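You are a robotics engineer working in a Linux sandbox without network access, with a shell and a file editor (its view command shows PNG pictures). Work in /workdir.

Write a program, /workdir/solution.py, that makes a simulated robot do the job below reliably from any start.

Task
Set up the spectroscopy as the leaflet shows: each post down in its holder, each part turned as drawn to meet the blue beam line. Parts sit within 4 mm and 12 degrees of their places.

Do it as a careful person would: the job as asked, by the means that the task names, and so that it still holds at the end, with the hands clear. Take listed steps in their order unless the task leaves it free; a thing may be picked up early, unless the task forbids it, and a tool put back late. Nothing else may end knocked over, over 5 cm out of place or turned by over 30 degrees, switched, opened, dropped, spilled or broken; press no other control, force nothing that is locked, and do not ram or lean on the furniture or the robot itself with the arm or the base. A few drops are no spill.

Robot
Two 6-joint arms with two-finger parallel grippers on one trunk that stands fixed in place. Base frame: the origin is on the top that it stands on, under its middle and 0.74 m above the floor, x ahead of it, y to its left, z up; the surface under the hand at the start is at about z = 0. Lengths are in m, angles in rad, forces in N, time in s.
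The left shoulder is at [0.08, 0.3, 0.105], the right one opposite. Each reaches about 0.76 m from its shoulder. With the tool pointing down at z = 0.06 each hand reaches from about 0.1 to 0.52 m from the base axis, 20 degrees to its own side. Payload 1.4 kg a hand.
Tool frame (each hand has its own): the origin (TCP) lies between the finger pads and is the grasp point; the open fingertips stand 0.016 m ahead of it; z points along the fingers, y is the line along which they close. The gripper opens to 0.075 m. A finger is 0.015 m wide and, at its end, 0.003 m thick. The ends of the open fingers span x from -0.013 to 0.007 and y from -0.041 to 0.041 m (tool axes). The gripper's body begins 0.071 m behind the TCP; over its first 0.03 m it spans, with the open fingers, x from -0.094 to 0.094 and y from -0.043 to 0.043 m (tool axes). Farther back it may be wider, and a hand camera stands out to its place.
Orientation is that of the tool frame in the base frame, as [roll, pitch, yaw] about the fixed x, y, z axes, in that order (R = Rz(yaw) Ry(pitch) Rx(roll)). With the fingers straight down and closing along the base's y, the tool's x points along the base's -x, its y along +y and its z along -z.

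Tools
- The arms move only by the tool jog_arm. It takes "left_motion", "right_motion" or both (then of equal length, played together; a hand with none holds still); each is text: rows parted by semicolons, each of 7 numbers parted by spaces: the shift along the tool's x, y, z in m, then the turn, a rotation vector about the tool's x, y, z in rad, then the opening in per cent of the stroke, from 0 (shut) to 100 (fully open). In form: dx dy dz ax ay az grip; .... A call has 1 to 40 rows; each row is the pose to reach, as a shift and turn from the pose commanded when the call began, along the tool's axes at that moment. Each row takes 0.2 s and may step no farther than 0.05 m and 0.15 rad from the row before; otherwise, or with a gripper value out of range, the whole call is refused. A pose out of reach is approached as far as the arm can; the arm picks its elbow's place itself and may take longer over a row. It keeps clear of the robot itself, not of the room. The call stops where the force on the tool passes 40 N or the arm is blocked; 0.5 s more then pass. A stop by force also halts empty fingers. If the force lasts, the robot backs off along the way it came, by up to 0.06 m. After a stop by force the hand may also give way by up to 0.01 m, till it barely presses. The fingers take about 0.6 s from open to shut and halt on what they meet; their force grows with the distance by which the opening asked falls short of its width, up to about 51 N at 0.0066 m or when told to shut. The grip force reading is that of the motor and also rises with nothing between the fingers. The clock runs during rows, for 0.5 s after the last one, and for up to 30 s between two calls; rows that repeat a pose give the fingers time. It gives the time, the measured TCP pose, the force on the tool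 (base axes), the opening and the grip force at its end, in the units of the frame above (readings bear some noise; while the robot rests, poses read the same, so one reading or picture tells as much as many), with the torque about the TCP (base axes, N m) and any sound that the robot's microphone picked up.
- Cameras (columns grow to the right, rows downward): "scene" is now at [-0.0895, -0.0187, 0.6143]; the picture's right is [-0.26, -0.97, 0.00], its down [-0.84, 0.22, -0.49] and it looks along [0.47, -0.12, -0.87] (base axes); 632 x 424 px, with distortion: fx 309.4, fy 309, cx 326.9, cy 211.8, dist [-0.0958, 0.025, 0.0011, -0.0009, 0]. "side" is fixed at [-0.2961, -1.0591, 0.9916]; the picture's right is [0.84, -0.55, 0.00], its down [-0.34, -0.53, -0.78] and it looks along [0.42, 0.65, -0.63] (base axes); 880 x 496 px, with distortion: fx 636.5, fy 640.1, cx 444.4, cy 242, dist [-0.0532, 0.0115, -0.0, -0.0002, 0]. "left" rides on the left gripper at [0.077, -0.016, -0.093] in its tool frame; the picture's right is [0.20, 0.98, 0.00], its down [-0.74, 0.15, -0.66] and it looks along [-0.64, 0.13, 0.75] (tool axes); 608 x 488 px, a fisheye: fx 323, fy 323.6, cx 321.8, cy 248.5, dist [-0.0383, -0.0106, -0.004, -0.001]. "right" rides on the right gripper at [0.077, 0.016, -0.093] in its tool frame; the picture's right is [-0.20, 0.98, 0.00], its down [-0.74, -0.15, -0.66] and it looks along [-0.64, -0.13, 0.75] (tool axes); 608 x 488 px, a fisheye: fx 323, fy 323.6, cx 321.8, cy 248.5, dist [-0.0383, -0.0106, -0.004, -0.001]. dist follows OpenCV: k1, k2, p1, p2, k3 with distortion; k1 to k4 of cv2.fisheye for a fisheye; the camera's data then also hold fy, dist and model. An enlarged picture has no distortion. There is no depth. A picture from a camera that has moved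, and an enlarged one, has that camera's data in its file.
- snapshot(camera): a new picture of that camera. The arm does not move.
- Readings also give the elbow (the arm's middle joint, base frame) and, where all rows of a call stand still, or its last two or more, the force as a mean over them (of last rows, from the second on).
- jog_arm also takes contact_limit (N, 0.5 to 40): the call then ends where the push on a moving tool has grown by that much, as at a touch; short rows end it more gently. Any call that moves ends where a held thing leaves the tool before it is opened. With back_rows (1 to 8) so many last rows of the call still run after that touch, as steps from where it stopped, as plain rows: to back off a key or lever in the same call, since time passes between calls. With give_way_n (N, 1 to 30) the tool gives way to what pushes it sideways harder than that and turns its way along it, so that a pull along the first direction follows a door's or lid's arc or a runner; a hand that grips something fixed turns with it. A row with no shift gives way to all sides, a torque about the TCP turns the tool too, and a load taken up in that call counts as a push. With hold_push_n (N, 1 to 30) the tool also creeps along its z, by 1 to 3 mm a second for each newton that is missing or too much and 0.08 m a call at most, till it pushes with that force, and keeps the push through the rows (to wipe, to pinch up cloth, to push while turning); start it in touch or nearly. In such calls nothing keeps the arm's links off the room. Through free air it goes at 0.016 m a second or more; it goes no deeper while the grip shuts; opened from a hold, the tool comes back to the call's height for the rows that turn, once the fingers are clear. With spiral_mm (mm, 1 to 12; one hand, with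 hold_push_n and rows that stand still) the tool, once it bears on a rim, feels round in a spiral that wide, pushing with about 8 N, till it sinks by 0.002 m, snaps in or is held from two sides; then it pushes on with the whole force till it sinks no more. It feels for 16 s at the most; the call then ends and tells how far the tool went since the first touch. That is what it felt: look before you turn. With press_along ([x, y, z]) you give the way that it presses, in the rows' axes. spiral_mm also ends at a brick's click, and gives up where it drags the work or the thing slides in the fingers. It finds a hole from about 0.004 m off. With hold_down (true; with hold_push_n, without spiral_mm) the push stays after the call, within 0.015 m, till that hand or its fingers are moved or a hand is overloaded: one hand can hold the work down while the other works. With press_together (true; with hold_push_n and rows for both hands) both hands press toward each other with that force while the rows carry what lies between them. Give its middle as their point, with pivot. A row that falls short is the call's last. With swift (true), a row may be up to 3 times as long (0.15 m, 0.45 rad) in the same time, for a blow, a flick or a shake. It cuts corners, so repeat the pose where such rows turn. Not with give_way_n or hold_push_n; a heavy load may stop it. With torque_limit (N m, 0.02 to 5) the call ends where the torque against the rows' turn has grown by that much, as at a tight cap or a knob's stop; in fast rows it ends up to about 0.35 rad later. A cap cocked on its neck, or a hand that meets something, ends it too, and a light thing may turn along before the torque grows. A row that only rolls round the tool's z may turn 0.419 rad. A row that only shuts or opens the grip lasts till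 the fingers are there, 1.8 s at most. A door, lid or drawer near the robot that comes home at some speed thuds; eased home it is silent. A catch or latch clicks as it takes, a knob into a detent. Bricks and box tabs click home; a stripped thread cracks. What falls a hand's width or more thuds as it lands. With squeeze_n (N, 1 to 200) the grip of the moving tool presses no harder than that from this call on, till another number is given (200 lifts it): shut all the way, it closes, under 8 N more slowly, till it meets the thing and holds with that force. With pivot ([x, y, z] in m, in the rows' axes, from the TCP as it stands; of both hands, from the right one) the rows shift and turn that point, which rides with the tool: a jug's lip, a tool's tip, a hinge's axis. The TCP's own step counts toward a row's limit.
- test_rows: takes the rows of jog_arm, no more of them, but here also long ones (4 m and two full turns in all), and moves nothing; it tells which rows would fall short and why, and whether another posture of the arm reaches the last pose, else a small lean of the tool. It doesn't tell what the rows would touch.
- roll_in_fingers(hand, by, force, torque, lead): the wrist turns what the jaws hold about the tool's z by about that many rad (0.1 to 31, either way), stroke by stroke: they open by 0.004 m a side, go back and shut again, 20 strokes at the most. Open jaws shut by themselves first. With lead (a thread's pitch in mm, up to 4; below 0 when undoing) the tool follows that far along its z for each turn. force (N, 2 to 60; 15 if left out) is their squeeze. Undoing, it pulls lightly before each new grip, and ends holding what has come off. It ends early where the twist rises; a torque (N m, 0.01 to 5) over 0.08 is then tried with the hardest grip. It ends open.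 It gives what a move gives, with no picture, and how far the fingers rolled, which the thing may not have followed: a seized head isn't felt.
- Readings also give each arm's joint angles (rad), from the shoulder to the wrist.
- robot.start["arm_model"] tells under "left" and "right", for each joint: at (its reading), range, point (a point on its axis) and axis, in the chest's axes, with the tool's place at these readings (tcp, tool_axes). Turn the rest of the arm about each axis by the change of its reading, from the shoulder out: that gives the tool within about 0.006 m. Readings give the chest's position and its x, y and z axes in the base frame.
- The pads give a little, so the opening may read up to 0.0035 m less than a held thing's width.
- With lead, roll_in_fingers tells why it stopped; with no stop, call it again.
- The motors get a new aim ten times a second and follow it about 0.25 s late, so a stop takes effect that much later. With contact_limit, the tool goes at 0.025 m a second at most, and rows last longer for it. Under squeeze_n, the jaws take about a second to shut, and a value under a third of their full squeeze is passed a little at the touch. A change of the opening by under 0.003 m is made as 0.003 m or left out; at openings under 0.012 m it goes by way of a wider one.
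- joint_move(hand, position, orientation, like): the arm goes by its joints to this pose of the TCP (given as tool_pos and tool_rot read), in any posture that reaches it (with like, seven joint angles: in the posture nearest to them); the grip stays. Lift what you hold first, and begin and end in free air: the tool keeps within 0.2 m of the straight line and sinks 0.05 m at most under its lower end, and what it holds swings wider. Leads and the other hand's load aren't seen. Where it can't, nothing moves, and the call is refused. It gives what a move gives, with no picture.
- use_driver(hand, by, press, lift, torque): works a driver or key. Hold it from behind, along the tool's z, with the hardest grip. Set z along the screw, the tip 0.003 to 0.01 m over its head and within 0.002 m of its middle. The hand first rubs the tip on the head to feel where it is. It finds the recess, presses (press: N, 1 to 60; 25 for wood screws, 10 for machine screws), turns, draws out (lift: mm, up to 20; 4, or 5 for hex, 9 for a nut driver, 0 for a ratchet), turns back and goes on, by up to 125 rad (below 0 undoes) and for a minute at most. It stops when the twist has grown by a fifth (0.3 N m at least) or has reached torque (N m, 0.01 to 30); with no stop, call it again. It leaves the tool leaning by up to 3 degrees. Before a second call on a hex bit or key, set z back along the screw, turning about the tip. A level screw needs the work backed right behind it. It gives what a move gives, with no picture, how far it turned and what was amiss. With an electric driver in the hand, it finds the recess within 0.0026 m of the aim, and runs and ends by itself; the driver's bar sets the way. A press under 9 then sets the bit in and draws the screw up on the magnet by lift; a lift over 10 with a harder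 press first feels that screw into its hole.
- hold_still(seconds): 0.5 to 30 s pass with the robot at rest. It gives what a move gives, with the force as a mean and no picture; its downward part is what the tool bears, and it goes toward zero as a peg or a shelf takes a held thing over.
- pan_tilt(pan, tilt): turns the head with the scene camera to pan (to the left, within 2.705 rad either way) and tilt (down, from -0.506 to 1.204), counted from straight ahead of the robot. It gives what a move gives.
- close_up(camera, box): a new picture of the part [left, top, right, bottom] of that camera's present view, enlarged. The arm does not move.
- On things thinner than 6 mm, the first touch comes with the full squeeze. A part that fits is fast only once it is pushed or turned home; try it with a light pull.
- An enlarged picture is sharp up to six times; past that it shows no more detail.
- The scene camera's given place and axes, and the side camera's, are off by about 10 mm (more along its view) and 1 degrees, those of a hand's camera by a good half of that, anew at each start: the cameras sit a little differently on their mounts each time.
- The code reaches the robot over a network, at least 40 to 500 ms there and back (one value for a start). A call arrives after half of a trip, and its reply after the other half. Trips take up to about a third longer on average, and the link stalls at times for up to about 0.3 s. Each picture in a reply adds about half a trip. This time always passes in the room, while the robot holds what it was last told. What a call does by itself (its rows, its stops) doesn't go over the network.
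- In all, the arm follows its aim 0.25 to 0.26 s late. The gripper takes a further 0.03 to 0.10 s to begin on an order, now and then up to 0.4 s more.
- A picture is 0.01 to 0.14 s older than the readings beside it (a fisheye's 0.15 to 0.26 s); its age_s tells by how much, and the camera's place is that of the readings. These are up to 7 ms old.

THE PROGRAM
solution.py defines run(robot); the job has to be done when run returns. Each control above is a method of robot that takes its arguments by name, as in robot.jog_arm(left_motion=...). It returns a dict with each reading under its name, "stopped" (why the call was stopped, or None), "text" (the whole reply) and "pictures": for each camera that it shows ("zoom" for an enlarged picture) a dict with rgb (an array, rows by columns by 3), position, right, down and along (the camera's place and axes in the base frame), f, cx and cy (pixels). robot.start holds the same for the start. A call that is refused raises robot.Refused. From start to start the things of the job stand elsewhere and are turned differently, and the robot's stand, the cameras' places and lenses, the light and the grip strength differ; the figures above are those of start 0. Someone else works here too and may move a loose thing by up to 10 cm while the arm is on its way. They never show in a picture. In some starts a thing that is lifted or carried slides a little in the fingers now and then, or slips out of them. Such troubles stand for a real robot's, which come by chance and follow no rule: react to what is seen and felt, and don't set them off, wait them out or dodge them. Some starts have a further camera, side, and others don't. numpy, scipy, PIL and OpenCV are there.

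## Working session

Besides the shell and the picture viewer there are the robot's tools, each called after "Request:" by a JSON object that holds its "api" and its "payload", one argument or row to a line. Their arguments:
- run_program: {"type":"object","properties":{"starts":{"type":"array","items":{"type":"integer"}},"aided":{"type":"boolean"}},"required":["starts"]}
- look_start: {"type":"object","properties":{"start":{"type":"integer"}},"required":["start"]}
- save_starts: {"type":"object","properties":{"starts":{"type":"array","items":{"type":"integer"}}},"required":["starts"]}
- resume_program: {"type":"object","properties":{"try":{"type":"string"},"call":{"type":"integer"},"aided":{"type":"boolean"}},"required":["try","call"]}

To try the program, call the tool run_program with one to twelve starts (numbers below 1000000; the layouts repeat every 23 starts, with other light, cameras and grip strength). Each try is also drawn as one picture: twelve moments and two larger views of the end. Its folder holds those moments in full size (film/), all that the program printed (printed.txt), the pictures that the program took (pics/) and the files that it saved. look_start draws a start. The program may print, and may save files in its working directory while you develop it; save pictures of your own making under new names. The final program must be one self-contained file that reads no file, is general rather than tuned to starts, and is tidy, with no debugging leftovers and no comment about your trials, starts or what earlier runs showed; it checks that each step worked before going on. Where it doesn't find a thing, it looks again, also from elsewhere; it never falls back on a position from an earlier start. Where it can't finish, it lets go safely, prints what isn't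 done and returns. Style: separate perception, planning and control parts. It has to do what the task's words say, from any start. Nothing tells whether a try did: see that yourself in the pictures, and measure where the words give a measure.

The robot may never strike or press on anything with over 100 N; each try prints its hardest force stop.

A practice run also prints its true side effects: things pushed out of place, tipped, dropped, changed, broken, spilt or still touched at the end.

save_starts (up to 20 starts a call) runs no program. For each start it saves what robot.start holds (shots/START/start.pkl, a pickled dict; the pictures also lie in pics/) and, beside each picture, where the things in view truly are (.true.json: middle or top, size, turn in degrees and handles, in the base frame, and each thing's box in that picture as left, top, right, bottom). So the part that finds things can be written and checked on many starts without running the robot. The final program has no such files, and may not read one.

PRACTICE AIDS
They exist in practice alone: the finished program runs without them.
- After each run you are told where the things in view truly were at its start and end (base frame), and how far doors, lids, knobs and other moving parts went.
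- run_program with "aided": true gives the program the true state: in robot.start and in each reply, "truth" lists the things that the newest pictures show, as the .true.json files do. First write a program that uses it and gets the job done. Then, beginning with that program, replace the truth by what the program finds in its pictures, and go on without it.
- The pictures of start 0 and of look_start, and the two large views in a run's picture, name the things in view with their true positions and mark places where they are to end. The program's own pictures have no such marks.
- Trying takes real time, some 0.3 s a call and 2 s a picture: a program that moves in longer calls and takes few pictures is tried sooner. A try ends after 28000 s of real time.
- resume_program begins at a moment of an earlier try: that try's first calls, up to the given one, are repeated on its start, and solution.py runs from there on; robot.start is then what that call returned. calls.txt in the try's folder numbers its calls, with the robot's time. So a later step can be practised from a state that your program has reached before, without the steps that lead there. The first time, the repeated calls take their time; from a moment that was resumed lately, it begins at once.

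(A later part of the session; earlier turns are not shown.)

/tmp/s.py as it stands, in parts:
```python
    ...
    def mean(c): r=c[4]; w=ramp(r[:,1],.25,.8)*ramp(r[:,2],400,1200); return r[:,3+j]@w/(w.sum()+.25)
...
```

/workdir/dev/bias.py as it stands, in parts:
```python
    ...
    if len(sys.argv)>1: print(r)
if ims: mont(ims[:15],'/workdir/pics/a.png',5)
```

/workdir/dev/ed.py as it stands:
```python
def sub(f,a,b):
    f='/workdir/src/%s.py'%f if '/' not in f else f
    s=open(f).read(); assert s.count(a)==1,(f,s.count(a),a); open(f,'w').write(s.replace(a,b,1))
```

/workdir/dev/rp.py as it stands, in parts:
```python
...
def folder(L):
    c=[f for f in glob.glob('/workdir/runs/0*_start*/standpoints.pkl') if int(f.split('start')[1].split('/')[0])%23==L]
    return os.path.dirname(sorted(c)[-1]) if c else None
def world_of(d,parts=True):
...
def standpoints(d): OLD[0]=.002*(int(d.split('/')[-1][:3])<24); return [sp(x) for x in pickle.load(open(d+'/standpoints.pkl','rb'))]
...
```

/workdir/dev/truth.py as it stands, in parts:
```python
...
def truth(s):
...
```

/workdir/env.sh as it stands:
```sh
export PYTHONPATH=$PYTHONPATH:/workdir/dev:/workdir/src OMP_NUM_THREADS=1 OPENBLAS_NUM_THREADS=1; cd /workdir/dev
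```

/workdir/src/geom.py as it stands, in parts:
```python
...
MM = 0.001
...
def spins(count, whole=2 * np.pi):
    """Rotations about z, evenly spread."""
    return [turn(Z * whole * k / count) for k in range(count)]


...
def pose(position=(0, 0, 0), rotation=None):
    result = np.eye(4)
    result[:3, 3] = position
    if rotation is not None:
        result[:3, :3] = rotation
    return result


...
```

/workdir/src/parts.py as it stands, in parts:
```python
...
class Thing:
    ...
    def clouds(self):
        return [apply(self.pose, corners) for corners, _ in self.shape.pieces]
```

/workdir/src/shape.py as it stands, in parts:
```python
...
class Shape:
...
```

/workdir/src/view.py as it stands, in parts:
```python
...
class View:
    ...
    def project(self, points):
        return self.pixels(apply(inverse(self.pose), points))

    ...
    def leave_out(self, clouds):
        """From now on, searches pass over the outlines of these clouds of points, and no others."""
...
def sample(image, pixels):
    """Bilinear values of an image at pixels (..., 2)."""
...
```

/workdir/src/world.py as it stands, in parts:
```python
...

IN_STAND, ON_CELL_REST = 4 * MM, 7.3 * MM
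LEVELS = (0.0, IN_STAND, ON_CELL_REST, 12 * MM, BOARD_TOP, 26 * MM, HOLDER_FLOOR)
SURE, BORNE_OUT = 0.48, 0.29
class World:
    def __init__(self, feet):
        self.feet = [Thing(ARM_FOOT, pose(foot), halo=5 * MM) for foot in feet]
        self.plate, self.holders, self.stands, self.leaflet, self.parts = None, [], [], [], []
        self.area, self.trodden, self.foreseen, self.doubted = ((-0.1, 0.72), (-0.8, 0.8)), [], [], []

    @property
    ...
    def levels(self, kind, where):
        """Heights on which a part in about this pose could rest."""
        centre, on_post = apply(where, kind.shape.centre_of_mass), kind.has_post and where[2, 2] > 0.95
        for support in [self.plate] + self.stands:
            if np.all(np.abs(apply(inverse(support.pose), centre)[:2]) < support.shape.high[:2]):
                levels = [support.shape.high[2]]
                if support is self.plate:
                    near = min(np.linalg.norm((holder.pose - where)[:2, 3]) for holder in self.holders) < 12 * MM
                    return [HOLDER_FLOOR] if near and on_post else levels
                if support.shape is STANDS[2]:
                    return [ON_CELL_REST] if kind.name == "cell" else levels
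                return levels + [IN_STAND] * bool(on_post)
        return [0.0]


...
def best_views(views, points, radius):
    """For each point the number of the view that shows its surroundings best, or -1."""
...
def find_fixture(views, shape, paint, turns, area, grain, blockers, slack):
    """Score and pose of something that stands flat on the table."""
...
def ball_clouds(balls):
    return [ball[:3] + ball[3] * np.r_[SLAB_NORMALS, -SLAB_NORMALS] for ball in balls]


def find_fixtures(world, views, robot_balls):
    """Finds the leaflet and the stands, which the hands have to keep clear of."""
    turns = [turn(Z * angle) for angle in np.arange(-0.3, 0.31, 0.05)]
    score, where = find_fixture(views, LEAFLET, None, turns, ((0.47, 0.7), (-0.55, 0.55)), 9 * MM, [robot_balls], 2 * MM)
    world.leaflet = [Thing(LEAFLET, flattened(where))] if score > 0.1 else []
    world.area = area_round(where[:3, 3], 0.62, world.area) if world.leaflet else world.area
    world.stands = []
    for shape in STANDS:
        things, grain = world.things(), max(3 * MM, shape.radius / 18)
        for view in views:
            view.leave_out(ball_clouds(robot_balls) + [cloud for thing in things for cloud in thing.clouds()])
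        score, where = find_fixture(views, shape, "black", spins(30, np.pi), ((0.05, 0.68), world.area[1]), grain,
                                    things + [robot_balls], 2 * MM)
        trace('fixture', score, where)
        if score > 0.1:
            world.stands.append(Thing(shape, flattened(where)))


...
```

```bash
cd /workdir; cat src/parts.py; cat dev/x5.py; cat dev/t8.py; cat dev/rp.py
```

```text
from shape import *
#--
# ======================================================================
# The kit: shapes in mm, with the origin under the middle, z up and the front toward +y
# ======================================================================

SIGNS = (-1, 1)


def post(length):
    return rod(2, (0, 0), (0, length), 6.35, "steel", (0.8, 0))


def square(half_x, half_y, z):
    return [(-half_x, -half_y, z), (half_x, -half_y, z), (half_x, half_y, z), (-half_x, half_y, z)]


def mirror_shape():
    pieces = [post(53), block((-22, 22), (-6.9, 6.9), (53, 69.2), "red", 2),
              block((5.8, 22), (-6.9, 6.9), (53, 97), "red", 2),
              block((-20.4, 20.4), (11.5, 20.4), (54.6, 95.4), "red", 2),
              rod(1, (0, 75), (20.4, 24.4), 14.1, "black")]
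    for s in SIGNS:
        pieces += [rod(1, (14 * s, 75 + 14 * s), (-20.5, 11.5), 2.8, "steel", sides=16),
                   rod(1, (14 * s, 75 + 14 * s), (-30.3, -20.5), 7.2, "steel", sides=16)]
    return Shape(pieces, [outline(circle(1, (0, 75), 24.4, 11.5), Y)])


def cube_table_shape():
    wall = [(x, s * y, z) for s in SIGNS for x, y, z in
            ((16, 14, 65), (16, 14, 70), (15, 15, 65), (15, 15, 70), (10.4, 10.4, 65), (10.4, 10.4, 68.8),
             (11.4, 11.4, 70))]
    floor = [corner for z in (55.4, 65) for corner in square(16, 14, z) + square(14, 16, z)]
    walls = [solid(np.round(np.array(wall) @ turn(Z * k * np.pi / 2), 6), "purple") for k in range(4)]
    return Shape([post(55.4), solid(floor, "purple")] + walls)


def detector_shape():
    return Shape([post(56.7), block((-18, 18), (-10.8, 10.8), (56.7, 93.8), "green", 1),
                  rod(2, (0, 0), (93.8, 105), 5, "steel", sides=16), rod(1, (0, 75), (10.8, 16.2), 12.2, "steel")],
                 [outline(circle(1, (0, 75), 16.2, 5), Y)])


def collimator_shape():
    return Shape([post(58), block((-17, 17), (-5.9, 5.9), (58, 92), "blue", 1.1),
                  rod(1, (0, 75), (-14, 15.9), 6.1, "steel", sides=16),
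                  rod(1, (0, 75), (-24.2, -14), 4.6, "green", sides=16)])


def waveplate_shape():
    return Shape([post(52), block((-8, 8), (-6, 6), (52, 55), "black"), rod(1, (0, 75), (-6, 6), 21, "gold", sides=32),
                  rod(1, (0, 75), (-7.5, 7.5), 18.25, "gold")],
                 [outline(circle(1, (0, 75), 7.5 * s, 9), s * Y) for s in SIGNS])


def iris_shape():
    return Shape([post(56.8), block((-7, 7), (-5, 5), (56.8, 60), "black"),
                  rod(1, (0, 75.2), (-5, 5), 17, "black", sides=32), rod(2, (0, 0), (91, 101), 2, "steel", sides=16)],
                 [outline(circle(1, (0, 75.2), 5 * s, 11), s * Y) for s in SIGNS])


def vees(xs, floor, paint):
    """The four wedges on which the cell lies."""
    return [solid([(s * x, t * y, floor + z) for x in xs for y, z in ((4.4, 0), (14.3, 10.1), (18.5, 5.9), (12.6, 0))],
                  paint) for s in SIGNS for t in SIGNS]


def cradle_shape():
    ends = [block(sorted((40 * s, 43 * s)), (-18, 18), (60.5, 70.9), "steel") for s in SIGNS]
    return Shape([post(55.9), block((-43, 43), (-18, 18), (55.9, 60.5), "steel")] + ends
                 + vees((27.2, 38.1), 60.5, "steel"))


def jacket_shape():
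    walls = [block((-26.5, 26.5), sorted((17.5 * s, 13.4 * s)), (0, 31.5), "orange") for s in SIGNS]
    return Shape([block((-26.5, 26.5), (-17.5, 17.5), (27.2, 31.5), "orange")] + walls,
                 [outline(square(21.5, 13.2, 31.5), Z)])


def cell_shape():
    bands = [rod(0, (0, 12.7), sorted((18.2 * s, 24 * s)), 12.8, "gold") for s in SIGNS]
    return Shape([rod(0, (0, 12.7), (-37.5, 37.5), 12.65, "glass")] + bands)


def cube_shape():
    line = [(9.4 * s + 0.6 * t, -9.4 * s + 0.6 * t, z) for s in SIGNS for t in SIGNS for z in (19.9, 20.2)]
    return Shape([block((-10, 10), (-10, 10), (0, 20), "glass"), solid(line, "black")], spacing=1.2 * MM)


class Kind:
    """A kind of part. Each grip is (point between the pads, closing axis, width, cost)."""

    def __init__(self, name, shape, paint, fold, grips, squeeze=200, has_post=True, stands=True, rests=None):
        self.name, self.shape, self.paint, self.fold = name, shape, paint, fold
        self.squeeze, self.has_post, self.stands = squeeze, has_post, stands
        self.grips = [(np.array(point) * MM, axis, width * MM, cost) for point, axis, width, cost in grips]
        self.symmetries = [pose(rotation=turn(Z * k * 2 * np.pi / fold)) for k in range(fold)]
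        self.usual_rests = rests or [np.eye(3)]
        self.other_rests = []
        for rest in shape.resting_turns() if name != "cell" else [turn(Y * np.pi / 2)]:
            if all(rest[2] @ (other @ twin[:3, :3])[2] < 0.97
                   for other in self.usual_rests + self.other_rests for twin in self.symmetries):
                self.other_rests.append(rest)


def mirror_grips():
    return ([((17, -4.95, 92), Y, 50.7, 0.5), ((-17, -4.95, 58), Y, 50.7, 1.0), ((15, 6.75, 65), Y, 27.3, 0.8),
             ((-14, 15.95, 89), Y, 8.9, 1.5), ((0, 0, 64), X, 44, 0.2), ((0, 17, 88), X, 40.8, 0),
             ((0, 16, 75), X, 40.8, 0.2), ((17.5, 0, 75), Z, 44, 0.8)]
            + [((x, 17, 75), Z, 40.8, 0.8) for x in (-14, 0, 14)])


def make_kinds():
    by_post = [((0, 0, 43), spin @ X, 12.7, 2.5) for spin in spins(12, np.pi)]
    cell_grips = [((x, 0, 12.7), spin @ Y, 25.4, abs(x) / 10) for x in (0, -21, 21)
                  for spin in (turn(X * roll) for roll in np.arange(-4, 5) * np.pi / 12)]
    cradle_grips = ([((x, 0, 58), turn(X * roll) @ Y, 36, 6 * abs(roll) + abs(x) / 12)
                     for x, roll in ((0, 0), (0, -0.25), (0, 0.25), (-16, 0), (16, 0))]
                    + [((35.1 * s, 12 * t, 72), X, 15.8, 3) for s in SIGNS for t in SIGNS]
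                    + [((0, 0, 22), spin @ X, 12.7, 4) for spin in spins(12, np.pi)])
    cube_grips = ([((0, 0, 15.5), axis, 20, 0) for axis in (X, Y)] + [((0, 0, 10), Z, 20, 2)]
                  + [(4.5 * s * np.cross(Z, axis) + Z * z, axis, 20, 1) for axis in (X, Y) for s in SIGNS
                     for z in (5.5, 14.5)])
    jacket_grips = [((0, 0, 24), Y, 35, 0), ((0, 0, 27), X, 53, 1.5), ((0, 0, 8), Y, 35, 2)] + [
        (point, axis, width, 1.5) for s in SIGNS for point, axis, width in
        (((17 * s, 0, 24), Y, 35), ((0, 15.4 * s, 24), X, 53), ((0, 15.4 * s, 8), X, 53))]
    kinds = [
        Kind("mirror", mirror_shape(), "red", 1, mirror_grips() + by_post, stands=False,
             rests=[turn(-Y * np.pi / 2), np.eye(3), turn(-X * np.pi / 2)]),
        Kind("cradle", cradle_shape(), None, 2, cradle_grips + by_post),
        Kind("cube table", cube_table_shape(), "purple", 4, [((0, 0, 62), axis, 32, 0) for axis in (X, Y)] + by_post),
        Kind("detector", detector_shape(), "green", 1,
             [((0, 0, 82), X, 36, 0), ((0, 0, 72), X, 36, 0.2), ((0, 2.7, 81), Y, 27, 1.5)]
             + [((13 * s, 0, 89), Y, 21.6, 1.2) for s in SIGNS] + by_post),
        Kind("iris", iris_shape(), "black", 2,
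             [((0, 0, 87), Y, 10, 0), ((0, 0, 75), X, 34, 0.8)]
             + [((10 * s, 0, 82), Y, 10, 0.5) for s in SIGNS] + by_post),
        Kind("waveplate", waveplate_shape(), "gold", 2,
             [((0, 0, 87), Y, 15, 0), ((0, 0, 75), X, 42, 0.8)]
             + [((10 * s, 0, 83), Y, 15, 0.5) for s in SIGNS] + by_post),
        Kind("collimator", collimator_shape(), "blue", 1,
             [((0, 0, 80), X, 34, 0)] + [((13 * s, 0, 86), Y, 11.8, 0.8) for s in SIGNS] + by_post),
        Kind("cube", cube_shape(), None, 2, cube_grips, 15, has_post=False),
        Kind("cell", cell_shape(), "gold", 2, cell_grips, 12, has_post=False),
        Kind("jacket", jacket_shape(), "orange", 2, jacket_grips, 20, has_post=False)]
    return {kind.name: kind for kind in kinds}


KINDS = make_kinds()

# The breadboard, with x to the right and y to the top of the leaflet's view from above.
BOARD_TOP, HOLDER_TOP, HOLDER_FLOOR = 20.7 * MM, 55.7 * MM, 25.7 * MM
DOTS = np.array([(x, y, 21) for x in np.arange(-137.5, 140, 25) for y in np.arange(-100, 101, 25)]) * MM

# The leaflet's steps in order, four to a picture. Each has a kind of part; either its holder, or its height on
# the parts that bear it; and the turn in degrees that takes the kind's front (+y) to where it is drawn.
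STEPS = {name: (KINDS["mirror" if "mirror" in name else name], seat, degrees) for name, seat, degrees in (
    ("end mirror", (-128, 72), -90), ("cradle", (-42, 72), 0), ("cube table", (42, 72), 0),
    ("back mirror", (121, 88), 135), ("front mirror", (121, -88), 45), ("detector", (42, 0), 0),
    ("cube", (65, "cube table"), 0), ("cell", (63.1, "cradle"), 0),
    ("iris", (38, -72), 90), ("waveplate", (-38, -72), 90), ("collimator", (-115, -72), -90),
    ("jacket", (61.4, "cradle", "cell"), 0))}
STAGES = [list(STEPS)[first:first + 4] for first in range(0, len(STEPS), 4)]
HOLDERS = np.array([seat for kind, seat, _ in STEPS.values() if kind.has_post]) * MM

PLATE = Shape([block((-150, 150), (-112.5, 112.5), (8, 20.7), "grey")], spacing=8 * MM)
HOLDER = Shape([rod(2, (0, 0), (20.7, 55.7), 12, "black")], spacing=4 * MM)
BOARD = Shape(PLATE.pieces + [rod(2, seat / MM, (20.7, 55.7), 12, "black", sides=12) for seat in HOLDERS],
              spacing=5 * MM)
STANDS = [Shape([block((-x, x), (-y, y), (0, 26), "black")], spacing=6 * MM) for x, y in ((68, 103), (66, 60))]
CELL_REST = Shape([block((-28, 28), (-19, 19), (0, 4.4), "black")] + vees((19, 28), 4.4, "black"))
STANDS.append(CELL_REST)
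LEAN = turn(Y * np.radians(28))
LEAFLET = Shape([solid([LEAN @ (x, y, z) for x in (0, 2) for y in (-210, 210) for z in (1, 302)], "grey")],
                [outline([LEAN @ corner for corner in ((0, -y, 7), (0, y, 7), (0, y, z), (0, -y, z))], LEAN @ -X)
                 for y, z in ((202, 140), (67.5, 271))], spacing=12 * MM)


class Thing:
    """A shape at a pose. It hides from a camera what lies within its halo."""

    def __init__(self, shape, where, kind=None, halo=0.8 * MM):
        self.shape, self.pose, self.kind, self.halo = shape, where, kind, halo
        self.information, self.seen_in, self.held = np.diag([1e6] * 3 + [1e5] * 3), None, False

    @property
    def centre(self):
        return apply(self.pose, self.shape.middle)

    def clouds(self):
        return [apply(self.pose, corners) for corners, _ in self.shape.pieces]
from rp import *
import re
for d in sorted(glob.glob('/workdir/runs/02[234]_*')):
    if not os.path.exists(d+'/world0.pkl'): continue
    w=pickle.load(open(d+'/world0.pkl','rb')); L=int(d.split('start')[1])%23; T=truth(L)
    sc=re.findall(r'fixture (\S+)',open(d+'/log.txt').read())
    rest=[(np.round(p[:2,3]*1e3).tolist(),round(np.degrees(heading(p)))) for i,p in w['stands'] if i==2]
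    cell=[(np.round(apply(p,KINDS['cell'].shape.middle)*1e3).tolist(),round(np.degrees(heading(p)))) for n,p in w['parts'] if n=='cell']
    print(d[14:],L,sc[:3],rest,[(o['centre'],o.get('turn')) for o in T if 'rest' in o['name']],'cell',cell,[o['centre'][2] for o in T if 'vapour' in o['name']])
"""offline test of the job's planning on the surveyed worlds: python t8.py [layouts]; env JIG (mm of random shift), SEED, SHOW (cost), WHY"""
from rp import *
import job, scout as sc
from job import *
def nm(W,t): return t.kind.name if t.kind else 'plate' if t is W.plate else 'holder' if t in W.holders else 'stand' if t in W.stands else 'leaflet' if t in W.leaflet else 'foot'
def describe(t):
    T=t.target; return '%s%s w%d/%d lean %d/%d %s'%(t.arm.side[0].upper(),'~' if t.swing is not None else '',t.grasp.width*1e3,t.openings[0]*1e3,*(np.degrees(np.arccos(-(p.pose@t.grasp.tool)[2,2])) for p in(t.source,T)),'goal' if T.final else 'H%d'%T.holder if T.holder is not None else 'table')
def culprit(W,sp,q,opening):
    all_=sp.things; sp.things=[]; g=sp.gaps(q,opening).min(1); out=[(g[0],'bounds/table'),(g[1],'self')]
    for t in all_:
        sp.things=[t]; c=sp.gaps(q,opening)[0].min()
        if c<g[0]-1e-6: out.append((c,nm(W,t)))
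    sp.things=all_; return ' '.join('%s %.0f'%(n,c*1e3) for c,n in sorted(out)[:3] if c<.012)
def why(J,p,place,top=3):
    rows=[]; W=J.world
    for a in J.arms:
        sp=J.scout.space(a,[p],place.carriers)
        for g in grasps_of(p.kind)[::1+len(grasps_of(p.kind))//500]:
            T=place.pose@g.tool; q,m=a.model.solve(np.array([T,T@pose(-Z*BACK),shifted(T,Z*place.lift)]))
            if m.min()>-0.15 and T[2,2]<0.1:
                c=sp.clearance(q,g.width+.008); rows.append((min(c.min()/.003,1+(m.min()-.03)/.03),a,g,T,q,m,c,sp))
    for _,a,g,T,q,m,c,sp in sorted(rows,key=lambda r:-r[0])[:top]: print('      ',a.side,int(g.width*1e3),T[:3,2],'m',m,'c',(c*1e3).round(),culprit(W,sp,q,g.width+.008))
def make(L,jig=0,seed=0):
    arms,W=world_of(folder(L)); rng=np.random.default_rng(seed*100+L)
    M=pose((*rng.normal(size=2)*jig*MM,0),turn(Z*rng.normal()*jig*0.002))
    W.put_board(M@W.board)
    for t in W.stands+W.leaflet+W.parts: t.pose=M@t.pose
    for a in arms: a.permits=lambda *x,**k:True; a.model.calibrated=True
    S=Scout.__new__(Scout); S.arms,S.world,S.random=arms,W,np.random.default_rng(1); S.survey=S.review=S.look_again=lambda *a:None
    sc.Scout,keep=(lambda r:S),job.Scout; job.Scout=sc.Scout; J=Job(None); job.Scout=sc.Scout=keep
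    return J
def play(L,jig=0,seed=0):
    J=make(L,jig,seed); W=J.world; out=[]; t0=time.process_time(); n=[0]; order=[]; show=float(os.environ.get('SHOW',99))
    def carry_out(part,t):
        n[0]+=1; part.pose=t.target.pose; order.append(part.kind.name[:4]+('' if t.target.final else '~' if t.swing is not None else '*'))
        if t.cost>show: out.append('   %s %.1f %s'%(part.kind.name,t.cost,describe(t)))
    def hook(tag,*a):
        if tag=='plan' and (os.environ.get('PL') or 'room' in a[0]): out.append('   PLAN %s %.1f %s'%(a[0],a[1][0],', '.join(map(describe,a[1][2]))))
    HOOK[0]=hook
    J.hands.carry_out=carry_out; J.run()
    undone=[s for s in STEPS if not J.is_done(s)]
    print('L',L,'seed',seed,'transfers',n[0],'%.0fs'%(time.process_time()-t0),'UNDONE %s'%undone if undone else '',' '.join(order) if n[0]>12 or undone else ''); out and print('\n'.join(out))
    for s in undone if os.environ.get('WHY') else ():
        if goals_of(W,s):
            for p in W.parts:
                if p.kind is STEPS[s][0] and not any(part_of(W,o,1.5) is p for o in STEPS):
                    print('   ',s,p.centre*1e3,np.round(np.degrees(heading(p.pose))),p.pose[2,:3]); why(J,p,Place(p.pose,carriers=W.under(p)),3)
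                    print('     goal'); why(J,p,goals_of(W,s)[0],1)
    sys.stdout.flush(); return J
if __name__=='__main__':
    for seed in map(int,os.environ.get('SEED','0').split()):
        for L in [int(a) for a in sys.argv[1:]] or range(23):
            if folder(L): play(L,float(os.environ.get('JIG',0)),seed)
"""replay of saved surveys"""
from load import *
from goals import *
import time,os,json
from truth import truth
OLD=[0.0]
def unpack(p):
    v=View.__new__(View); v.__dict__.update(p); v.rgb=cv2.imdecode(p['rgb'],1); v.open,v.openings=np.full(v.rgb.shape[:2],255,np.uint8),0; v.pose=shifted(v.pose,-Z*OLD[0]); return v
def sp(x): return [unpack(v) for v in x[0]],[b if not isinstance(b,tuple) else Thing(FINGERS[b[0]],shifted(b[1],-Z*OLD[0]),halo=1.2*MM) for b in x[1]]
def folder(L):
    c=[f for f in glob.glob('/workdir/runs/0*_start*/standpoints.pkl') if int(f.split('start')[1].split('/')[0])%23==L]
    return os.path.dirname(sorted(c)[-1]) if c else None
def world_of(d,parts=True):
    w=pickle.load(open(d+'/world0.pkl','rb')); W=World([np.array([.06,.3,0]),np.array([.06,-.3,0])]); L=int(d.split('start')[1])%23
    class R: start=pickle.load(open(d+'/start.pkl' if os.path.exists(d+'/start.pkl') else f'/workdir/shots/{L}/start.pkl','rb'))
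    R.start['pictures']=pickle.load(open(f'/workdir/shots/{L}/start.pkl','rb'))['pictures']
    arms=[Arm(R,h) for h in('left','right')]; W=World([a.chain.base for a in arms])
    for a,(e,c) in zip(arms,w['models']): a.model.errors,a.model.camera=e,c; a.q=a.aim=PARK.copy()
    W.put_board(w['board']); W.stands=[Thing(STANDS[i],p) for i,p in w['stands']]; W.leaflet=[Thing(LEAFLET,p) for p in w['leaflet']]
    if parts: W.parts=[Thing(KINDS[n].shape,p,KINDS[n]) for n,p in w['parts']]; W.trodden=[p.centre[:2] for p in W.parts]
    return arms,W
def standpoints(d): OLD[0]=.002*(int(d.split('/')[-1][:3])<24); return [sp(x) for x in pickle.load(open(d+'/standpoints.pkl','rb'))]
def extras(d): return [(a,p,[sp(x) for x in xs]) for a,p,xs in pickle.load(open(d+'/extra.pkl','rb'))] if os.path.exists(d+'/extra.pkl') else []
def kind_of(o): n=o['name']; return 'stand' if 'stand' in n or 'rest' in n else 'cube table' if 'table' in n else n.split()[-1]
def compare(W,L):
    T=[o for o in truth(L) if kind_of(o) in KINDS or kind_of(o)=='stand']; out=[]; mine=[(p.kind.name,p.centre) for p in W.parts]+[('stand',s.centre) for s in W.stands]
    for n,c in mine:
        o=min([o for o in T if kind_of(o)==n],key=lambda o:np.linalg.norm(c-o['centre']),default=None)
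        if o is not None and np.linalg.norm(c-o['centre'])<.02: T.remove(o)
        else: out.append('EXTRA %s %s'%(n,np.round(c*1e3)))
    return out+['MISSED %s %s'%(o['name'],np.round(np.array(o['centre'])*1e3)) for o in T]+['no leaflet']*(not W.leaflet)
if __name__=='__main__':
    import resource
    for L in map(int,sys.argv[1:]):
        d=folder(L); t=time.process_time(); arms,W=world_of(d); print(L,d[-11:],'was',compare(W,L)); W.parts=[]; S=standpoints(d)
        find_fixtures(W,S[0][0],S[0][1][0]); find_missing(W,S[:1],S[:1],0,W.area)
        H=[h for th in (0,1) for h in find_missing(W,S[:1],S[:13],th,W.area)]; print('   hints',[(p.kind.name,round(float(s),2),np.round(p.centre*1e3).tolist()) for s,p in sorted(H,key=lambda h:-h[0]) if p.kind in dict(missing_kinds(W))][:3])
        print('   now',compare(W,L),'%.0fs'%(time.process_time()-t),resource.getrusage(0).ru_maxrss//1024,'MB',flush=True)
```

```bash
cd /workdir; . ./env.sh; sed -n '/#--/,$p' ../src/view.py | grep -n "def \|^class \|^[A-Z_]* = " ; sed -n '/^def sample/,/^$/p' ../src/view.py; sed -n '/^class Shape/,/def /p' ../src/shape.py | head -30; sed -n '/^def solid/,/^$/p;/^def block/,/^$/p' ../src/shape.py; sed -n '/^class Trouble/,$p' ../src/geom.py | head -40; ls *.py | tr '\n' ' '; ls ../runs | tail -30 | tr '\n' ' '
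```

```text
8:LIGHT = np.linspace(0, 1, 256, dtype=np.float32) ** 2.2 + 0.02
11:class View:
14:    def __init__(self, picture):
26:    def pixels(self, local):
46:    def project(self, points):
49:    def rays(self, pixels):
60:    def on_level(self, pixels, height):
65:    def inside(self, pixels, border=2):
69:    def scale(self, point):
74:    def white(self):
86:    def paints(self, colours):
90:    def coarse(self, factor):
93:    def leave_out(self, clouds):
103:def shrunk(image, factor):
108:def layers(view):
114:def coarse_maps(view, factor):
128:def open_maps(view, factor, _version):
133:def sample(image, pixels):
142:def edge_tensor(rgb, blur):
153:def across(tensor, nx, ny):
159:def ramp(value, start, end):
163:def paint_fits(colours):
def sample(image, pixels):
    """Bilinear values of an image at pixels (..., 2)."""
    flat = np.asarray(pixels, np.float32).reshape(-1, 2)
    grid = np.zeros(((len(flat) // 512 + 1) * 512, 2), np.float32)
    grid[:len(flat)] = flat
    values = cv2.remap(image, grid.reshape(-1, 512, 2), None, cv2.INTER_LINEAR, borderMode=cv2.BORDER_REPLICATE)
    return values.reshape((-1,) + image.shape[2:])[:len(flat)].reshape(np.shape(pixels)[:-1] + image.shape[2:])

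class Shape:
    def __init__(self, pieces, outlines=(), spacing=2.0 * MM):
def block(xs, ys, zs, paint, bevel=0.0):
    """A box between the given limits in mm, with bevelled edges."""
    middle = np.mean([xs, ys, zs], axis=1)
    half = np.ptp([xs, ys, zs], axis=1) / 2
    signs = np.array([[a, b, c] for a in (-1, 1) for b in (-1, 1) for c in (-1, 1)])
    corners = [middle + signs * (half - bevel * (1 - axis)) for axis in np.eye(3)]
    return np.unique(np.concatenate(corners), axis=0) * MM, paint

def solid(corners, paint):
    return np.array(corners, float) * MM, paint

class Trouble(Exception):
    """A step did not go as planned. Trying it the same way again counts as costlier by so much."""

    cost = 2.0


class Barred(Trouble):
    """The arm can't get to a pose."""

    cost = 8.0


class Changed(Trouble):
    """Things are not as they were when the step was planned."""

    cost = 0.3


class BoardInDoubt(Trouble):
    """The breadboard may not be where it was."""

    cost = 1.0


class Lost(Trouble):
    """A part is not where it was thought to be."""

    def __init__(self, part, how):
        super().__init__(f"the {part.kind.name} {how}")
        self.part = part


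# ======================================================================
# Geometry: poses are 4 x 4 matrices, lengths in m, angles in rad
# ======================================================================

MM = 0.001
X, Y, Z = np.eye(3)


acc.py an_body.py an_body2.py an_body3.py an_dither.py bias.py bias2.py board0.py cal0.py cal1.py cal2.py cam0.py collect_survey.py ed.py exp_body.py exp_dither.py exp_survey.py exp_survey0.py fitdims.py fitfinger.py fithold.py fp.py full.py hc.py hv.py ih.py ih2.py ih3.py init_parts.py lag.py load.py mont.py pm.py rig.py rp.py sl.py st.py sv.py t1.py t2.py t3.py t4.py t5.py t6.py t7.py t8.py tracer.py truth.py vm.py vw.py why.py wrapper.py x1.py x2.py x3.py x4.py x5.py 021_start17 021_start18 021_start19 021_start20 021_start21 021_start22 022_start69 022_start70 022_start71 022_start73 022_start75 022_start76 022_start77 022_start91 023_start114 023_start72 023_start74 023_start78 023_start79 023_start80 023_start81 023_start94 024_start82 024_start83 024_start84 024_start85 024_start86 024_start87 024_start88 024_start89 
```

```bash
cd /workdir; . ./env.sh; sed -n '/^def layers/,/^$/p' ../src/view.py; cat > x6.py <<'E'
from rp import *
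rows=[]
for L in range(23):
    d=folder(L)
    if not d: print('no',L); continue
    S=standpoints(d); views=[v for v in S[0][0] if v.lens]; arms,W=world_of(d)
    xs,ys=np.arange(0.7,-0.1,-0.006),np.arange(1.1,-1.1,-0.006)
    P=np.array([(x,y,0) for x in xs for y in ys]); n=best_views(views,P,0.05); img=np.zeros((len(P),3),np.uint8)
    for k,v in enumerate(views):
        if (n==k).any(): img[n==k]=sample(v.rgb,v.project(P[n==k]))
    rows.append(img.reshape(len(xs),len(ys),3).copy()); cv2.putText(rows[-1],str(L),(2,14),0,.5,(255,0,0),1)
while len(rows)%4: rows.append(rows[0]*0)
cv2.imwrite('pics/a.png',np.vstack([np.hstack(rows[i:i+4]) for i in range(0,len(rows),4)])[...,::-1])
E
python x6.py
```

```text
def layers(view):
    """A view's smoothed colours, its edge tensor and the level of its grain."""
    return cv2.GaussianBlur(view.rgb, (0, 0), 0.8), *edge_tensor(view.rgb, 1.0)
```

View /workdir/dev/pics/a.png

```text
The path /workdir/dev/pics/a.png does not exist. Please provide a valid path.
```

```bash
cd /workdir; . ./env.sh; sed -i "s#'pics/a.png'#'/workdir/pics/a.png'#" x6.py; python x6.py; ls /workdir/pics | head
```

```text
a.png
b.png
f.png
```

View /workdir/pics/a.png

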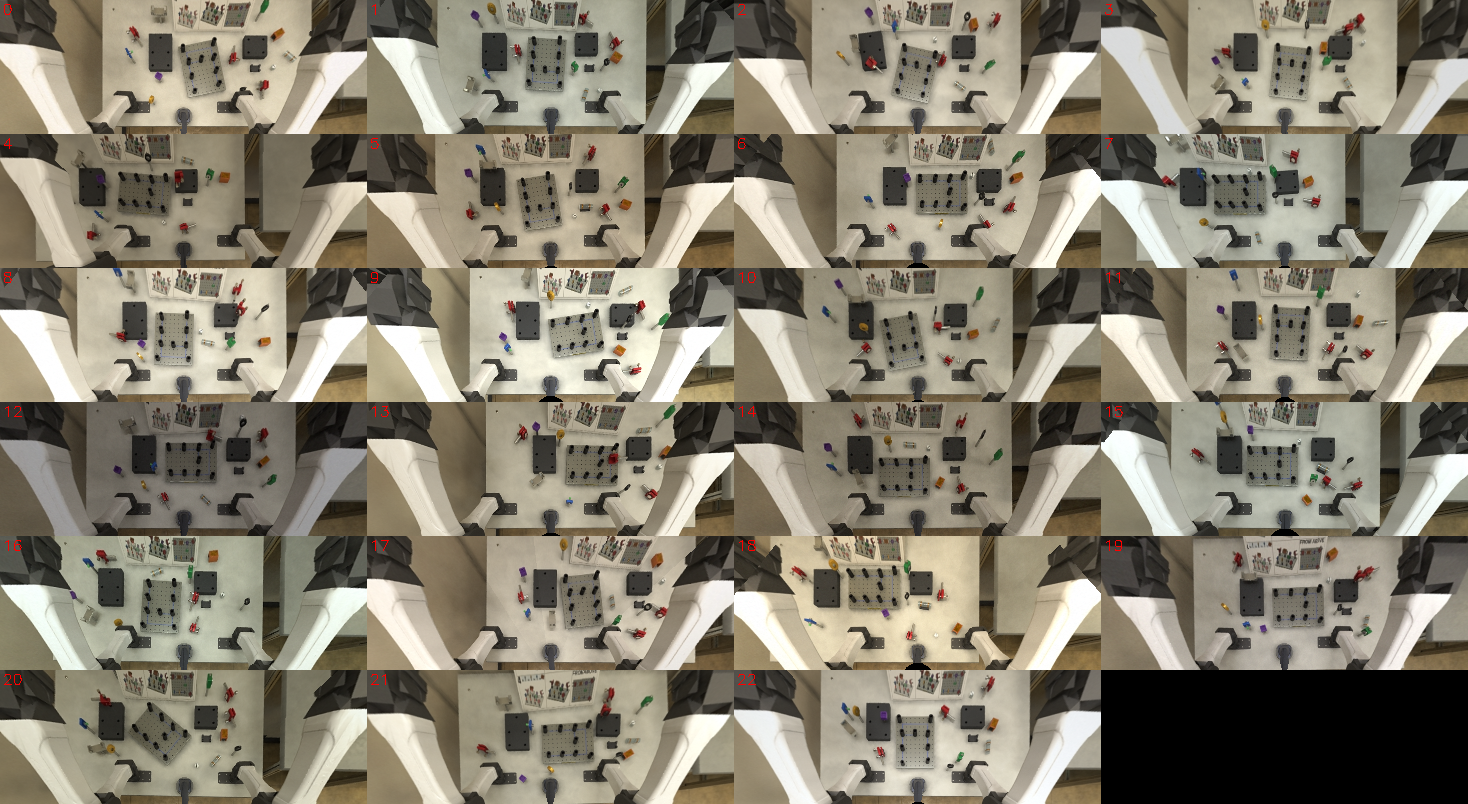

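```bash
cd /workdir; . ./env.sh; cat > /tmp/e1.py <<'E'
from ed import sub
sub('world','''def find_fixtures(world, views, robot_balls):
    """Finds the leaflet and the stands, which the hands have to keep clear of."""''','''def find_table_end(views, middle, sign):
    """The y of the table's left (1) or right (-1) end: the first line across it at which it gets darker."""
    ys = middle + sign * np.arange(0.42, 0.9, 0.005)
    points = np.array([[(x, y, 0) for x in np.arange(0.25, 0.66, 0.02)] for y in ys])
    view = min((view for view in views if view.lens),
               key=lambda view: np.linalg.norm(view.project(points.mean((0, 1))) - view.centre))
    light = sample(view.rgb, view.project(points.reshape(-1, 3))).sum(1).reshape(len(ys), -1) + 1.0
    return next(iter(ys[2:-2][(light[4:] < 0.88 * light[:-4]).mean(1) > 0.55]), ys[-1])


def find_fixtures(world, views, robot_balls):
    """Finds the leaflet, the table's ends and the stands, which the hands have to keep clear of."""''')
sub('world','''    world.stands = []
    for shape in STANDS:
        things, grain = world.things(), max(3 * MM, shape.radius / 18)
        for view in views:
            view.leave_out(ball_clouds(robot_balls) + [cloud for thing in things for cloud in thing.clouds()])
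        score, where = find_fixture(views, shape, "black", spins(30, np.pi), ((0.05, 0.68), world.area[1]), grain,
                                    things + [robot_balls], 2 * MM)
''','''    world.ends = [find_table_end(views, np.mean(world.area[1]), sign) for sign in SIGNS]
    world.stands = []
    for shape in STANDS:
        things, grain = world.things(), max(3 * MM, shape.radius / 18)
        for view in views:
            view.leave_out(ball_clouds(robot_balls) + [cloud for thing in things for cloud in thing.clouds()])
        looks = [(shape, "black")] + [(LOADED_CELL_REST, "gold")] * (shape is CELL_REST)
        score, where = max((find_fixture(views, *look, spins(30, np.pi), ((0.05, 0.68), world.area[1]), grain,
                                         things + [robot_balls], 2 * MM) for look in looks), key=lambda find: find[0])
''')
sub('world','''        self.area, self.trodden, self.foreseen, self.doubted = ((-0.1, 0.72), (-0.8, 0.8)), [], [], []
''','''        self.area, self.ends = ((-0.1, 0.72), (-0.8, 0.8)), (-0.8, 0.8)
        self.trodden, self.foreseen, self.doubted = [], [], []
''')
sub('world','''IN_STAND, ON_CELL_REST = 4 * MM, 7.3 * MM
''','')
sub('world','STANDS[2]','CELL_REST')
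sub('parts','''STANDS.append(CELL_REST)
''','''STANDS.append(CELL_REST)
IN_STAND, ON_CELL_REST = 4 * MM, 7.3 * MM
LOADED_CELL_REST = Shape(CELL_REST.pieces + [(corners + Z * ON_CELL_REST, paint)
                                             for corners, paint in KINDS["cell"].shape.given_pieces])
''')
E
python /tmp/e1.py; sed -n '/^class Shape/,/^    def /p' ../src/shape.py; sed -n '/^class Shape/,$p' ../src/shape.py | sed -n 1,14p; sed -n '/^class View/,/def on_level/p' ../src/view.py | head -52
```

```text
class Shape:
    def __init__(self, pieces, outlines=(), spacing=2.0 * MM):
class Shape:
    def __init__(self, pieces, outlines=(), spacing=2.0 * MM):
        self.pieces = pieces
        self.corners = np.concatenate([corners for corners, _ in pieces])
        self.low, self.high = self.corners.min(0), self.corners.max(0)
        self.middle = (self.low + self.high) / 2
        self.radius = np.linalg.norm(self.corners - self.middle, axis=1).max()
        hulls = [ConvexHull(corners) for corners, _ in pieces]
        self.centre_of_mass = np.average([c.mean(0) for c, _ in pieces], axis=0, weights=[h.volume for h in hulls])
        planes = [np.unique(np.round(hull.equations, 6), axis=0) for hull in hulls]
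        self.planes = np.concatenate(planes)
        self.first_plane = np.cumsum([0] + [len(p) for p in planes[:-1]])
        slabs = np.array([[(c @ SLAB_NORMALS.T).min(0), (c @ SLAB_NORMALS.T).max(0)] for c, _ in pieces])
        self.slab_middle, self.slab_half = slabs.mean(1), np.ptp(slabs, axis=1) / 2
class View:
    """One picture with its lens and the pose of its camera."""

    def __init__(self, picture):
        self.rgb = np.ascontiguousarray(picture["rgb"])
        self.size = self.rgb.shape[1::-1]
        self.focal = np.array([picture["f"], picture.get("fy", picture["f"])], float)
        self.centre = np.array([picture["cx"], picture["cy"]], float) - 0.5
        self.lens = picture.get("model") if picture.get("dist") is not None else None
        self.dist = np.asarray(picture["dist"], float) if self.lens else None
        left, _, right = np.linalg.svd(np.array([picture[k] for k in ("right", "down", "along")], float).T)
        self.stated = pose(picture["position"], left @ right)
        self.pose, self.on_dots = self.stated, False
        self.open, self.openings = np.full(self.rgb.shape[:2], 255, np.uint8), 0

    def pixels(self, local):
        """Pixels of points given in the camera's frame."""
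        x, y, z = local[..., 0], local[..., 1], local[..., 2]
        k = self.dist
        if self.lens == "fisheye":
            r = np.hypot(x, y) + 1e-12
            t = np.minimum(np.arctan2(r, z), 1.45)
            t2 = t * t
            scale = t * (1 + t2 * (k[0] + t2 * (k[1] + t2 * (k[2] + t2 * k[3])))) / r
            x, y = x * scale, y * scale
        else:
            z = np.maximum(z, 1e-3)
            x, y = x / z, y / z
            if self.lens:
                r2 = np.minimum(x * x + y * y, 4.0)
                scale = 1 + r2 * (k[0] + r2 * (k[1] + r2 * k[4]))
                x, y = (x * scale + 2 * k[2] * x * y + k[3] * (r2 + 2 * x * x),
                        y * scale + k[2] * (r2 + 2 * y * y) + 2 * k[3] * x * y)
        return np.stack([x, y], -1) * self.focal + self.centre

    def project(self, points):
        return self.pixels(apply(inverse(self.pose), points))

    def rays(self, pixels):
        """Unit directions of pixels, in the world."""
        flat = np.asarray(pixels, float).reshape(-1, 1, 2)
        matrix = np.array([[self.focal[0], 0, self.centre[0]], [0, self.focal[1], self.centre[1]], [0, 0, 1]])
        if self.lens == "fisheye":
            xy = cv2.fisheye.undistortPoints(flat, matrix, self.dist)
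        else:
            xy = cv2.undistortPointsIter(flat, matrix, self.dist, None, None, (cv2.TERM_CRITERIA_COUNT, 20, 0))
        local = unit(np.c_[xy.reshape(-1, 2), np.ones(len(flat))])
        return (local @ self.pose[:3, :3].T).reshape(np.shape(pixels)[:-1] + (3,))

    def on_level(self, pixels, height):
```

```bash
cd /workdir; . ./env.sh; sed -i 's/shape.given_pieces/shape.pieces/' ../src/parts.py; cat > x6.py <<'E'
from rp import *
import sys
for L in map(int,sys.argv[1:]):
    d=folder(L); S=standpoints(d); arms,W=world_of(d,False); old=[t.pose for t in W.stands]; sc=[]
    import world as wm
    ff=wm.find_fixture
    def spy(*a): r=ff(*a); sc.append(round(r[0],2)); return r
    wm.find_fixture=spy; t=time.process_time(); find_fixtures(W,S[0][0],S[0][1][0]); wm.find_fixture=ff
    T=[o for o in truth(L) if 'rest' in o['name']]; y=W.stands[1].pose[1,3]
    print(L,'ends',np.round(np.array(W.ends)-y,3),sc[3:],'rest off',[np.round((W.stands[2].centre-o['centre'])[:2]*1e3).tolist() for o in T],'%.0fs'%(time.process_time()-t),flush=True)
E
(python x6.py $(seq 0 11) > /tmp/a.txt &  python x6.py $(seq 12 22) > /tmp/b.txt; wait); cat /tmp/a.txt /tmp/b.txt
```

```text
0 ends [-0.63  0.89] [np.float64(0.43), np.float64(0.12)] rest off [[-0.0, 0.0]] 4s
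1 ends [-0.35  0.88] [np.float64(0.46), np.float64(0.15)] rest off [[1.0, -5.0]] 5s
2 ends [-0.34  0.89] [np.float64(0.44), np.float64(0.15)] rest off [[1.0, -2.0]] 4s
3 ends [-0.34  0.9 ] [np.float64(0.44), np.float64(0.22)] rest off [[-2.0, -5.0]] 4s
4 ends [-0.34  1.13] [np.float64(0.58), np.float64(0.13)] rest off [] 4s
5 ends [-0.34  0.9 ] [np.float64(0.08), np.float64(0.42)] rest off [[2.0, 4.0]] 4s
6 ends [-0.64  0.9 ] [np.float64(0.45), np.float64(0.2)] rest off [[2.0, -0.0]] 4s
7 ends [-0.34  1.16] [np.float64(0.5), np.float64(0.14)] rest off [] 3s
8 ends [-0.36  0.88] [np.float64(0.31), np.float64(0.17)] rest off [[3.0, 1.0]] 4s
9 ends [-0.62  0.9 ] [np.float64(0.44), np.float64(0.16)] rest off [[-1.0, -1.0]] 4s
10 ends [-0.34  0.9 ] [np.float64(0.46), np.float64(0.15)] rest off [[-0.0, -2.0]] 4s
11 ends [-0.34  0.9 ] [np.float64(0.41), np.float64(0.14)] rest off [[2.0, 2.0]] 4s
12 ends [-0.34  0.9 ] [np.float64(0.42), np.float64(0.15)] rest off [[-2.0, -3.0]] 4s
13 ends [-0.56  0.9 ] [np.float64(0.42), np.float64(0.24)] rest off [] 4s
14 ends [-0.34  0.9 ] [np.float64(0.45), np.float64(0.12)] rest off [[3.0, 2.0]] 5s
15 ends [-0.34  0.9 ] [np.float64(0.18), np.float64(0.48)] rest off [[-1.0, -5.0]] 4s
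16 ends [-0.34  1.16] [np.float64(0.45), np.float64(0.12)] rest off [[0.0, -7.0]] 5s
17 ends [-0.63  0.89] [np.float64(0.41), np.float64(0.19)] rest off [[-2.0, -2.0]] 4s
18 ends [-0.34  1.15] [np.float64(0.11), np.float64(0.47)] rest off [] 4s
19 ends [-0.54  0.9 ] [np.float64(0.42), np.float64(0.15)] rest off [[8.0, 6.0]] 4s
20 ends [-0.34  1.17] [np.float64(0.48), np.float64(0.12)] rest off [[-2.0, -9.0]] 5s
21 ends [-0.36  0.88] [np.float64(0.45), np.float64(0.18)] rest off [[10.0, 9.0]] 4s
22 ends [-0.34  0.89] [np.float64(0.43), np.float64(0.2)] rest off [[0.0, -4.0]] 4s
```

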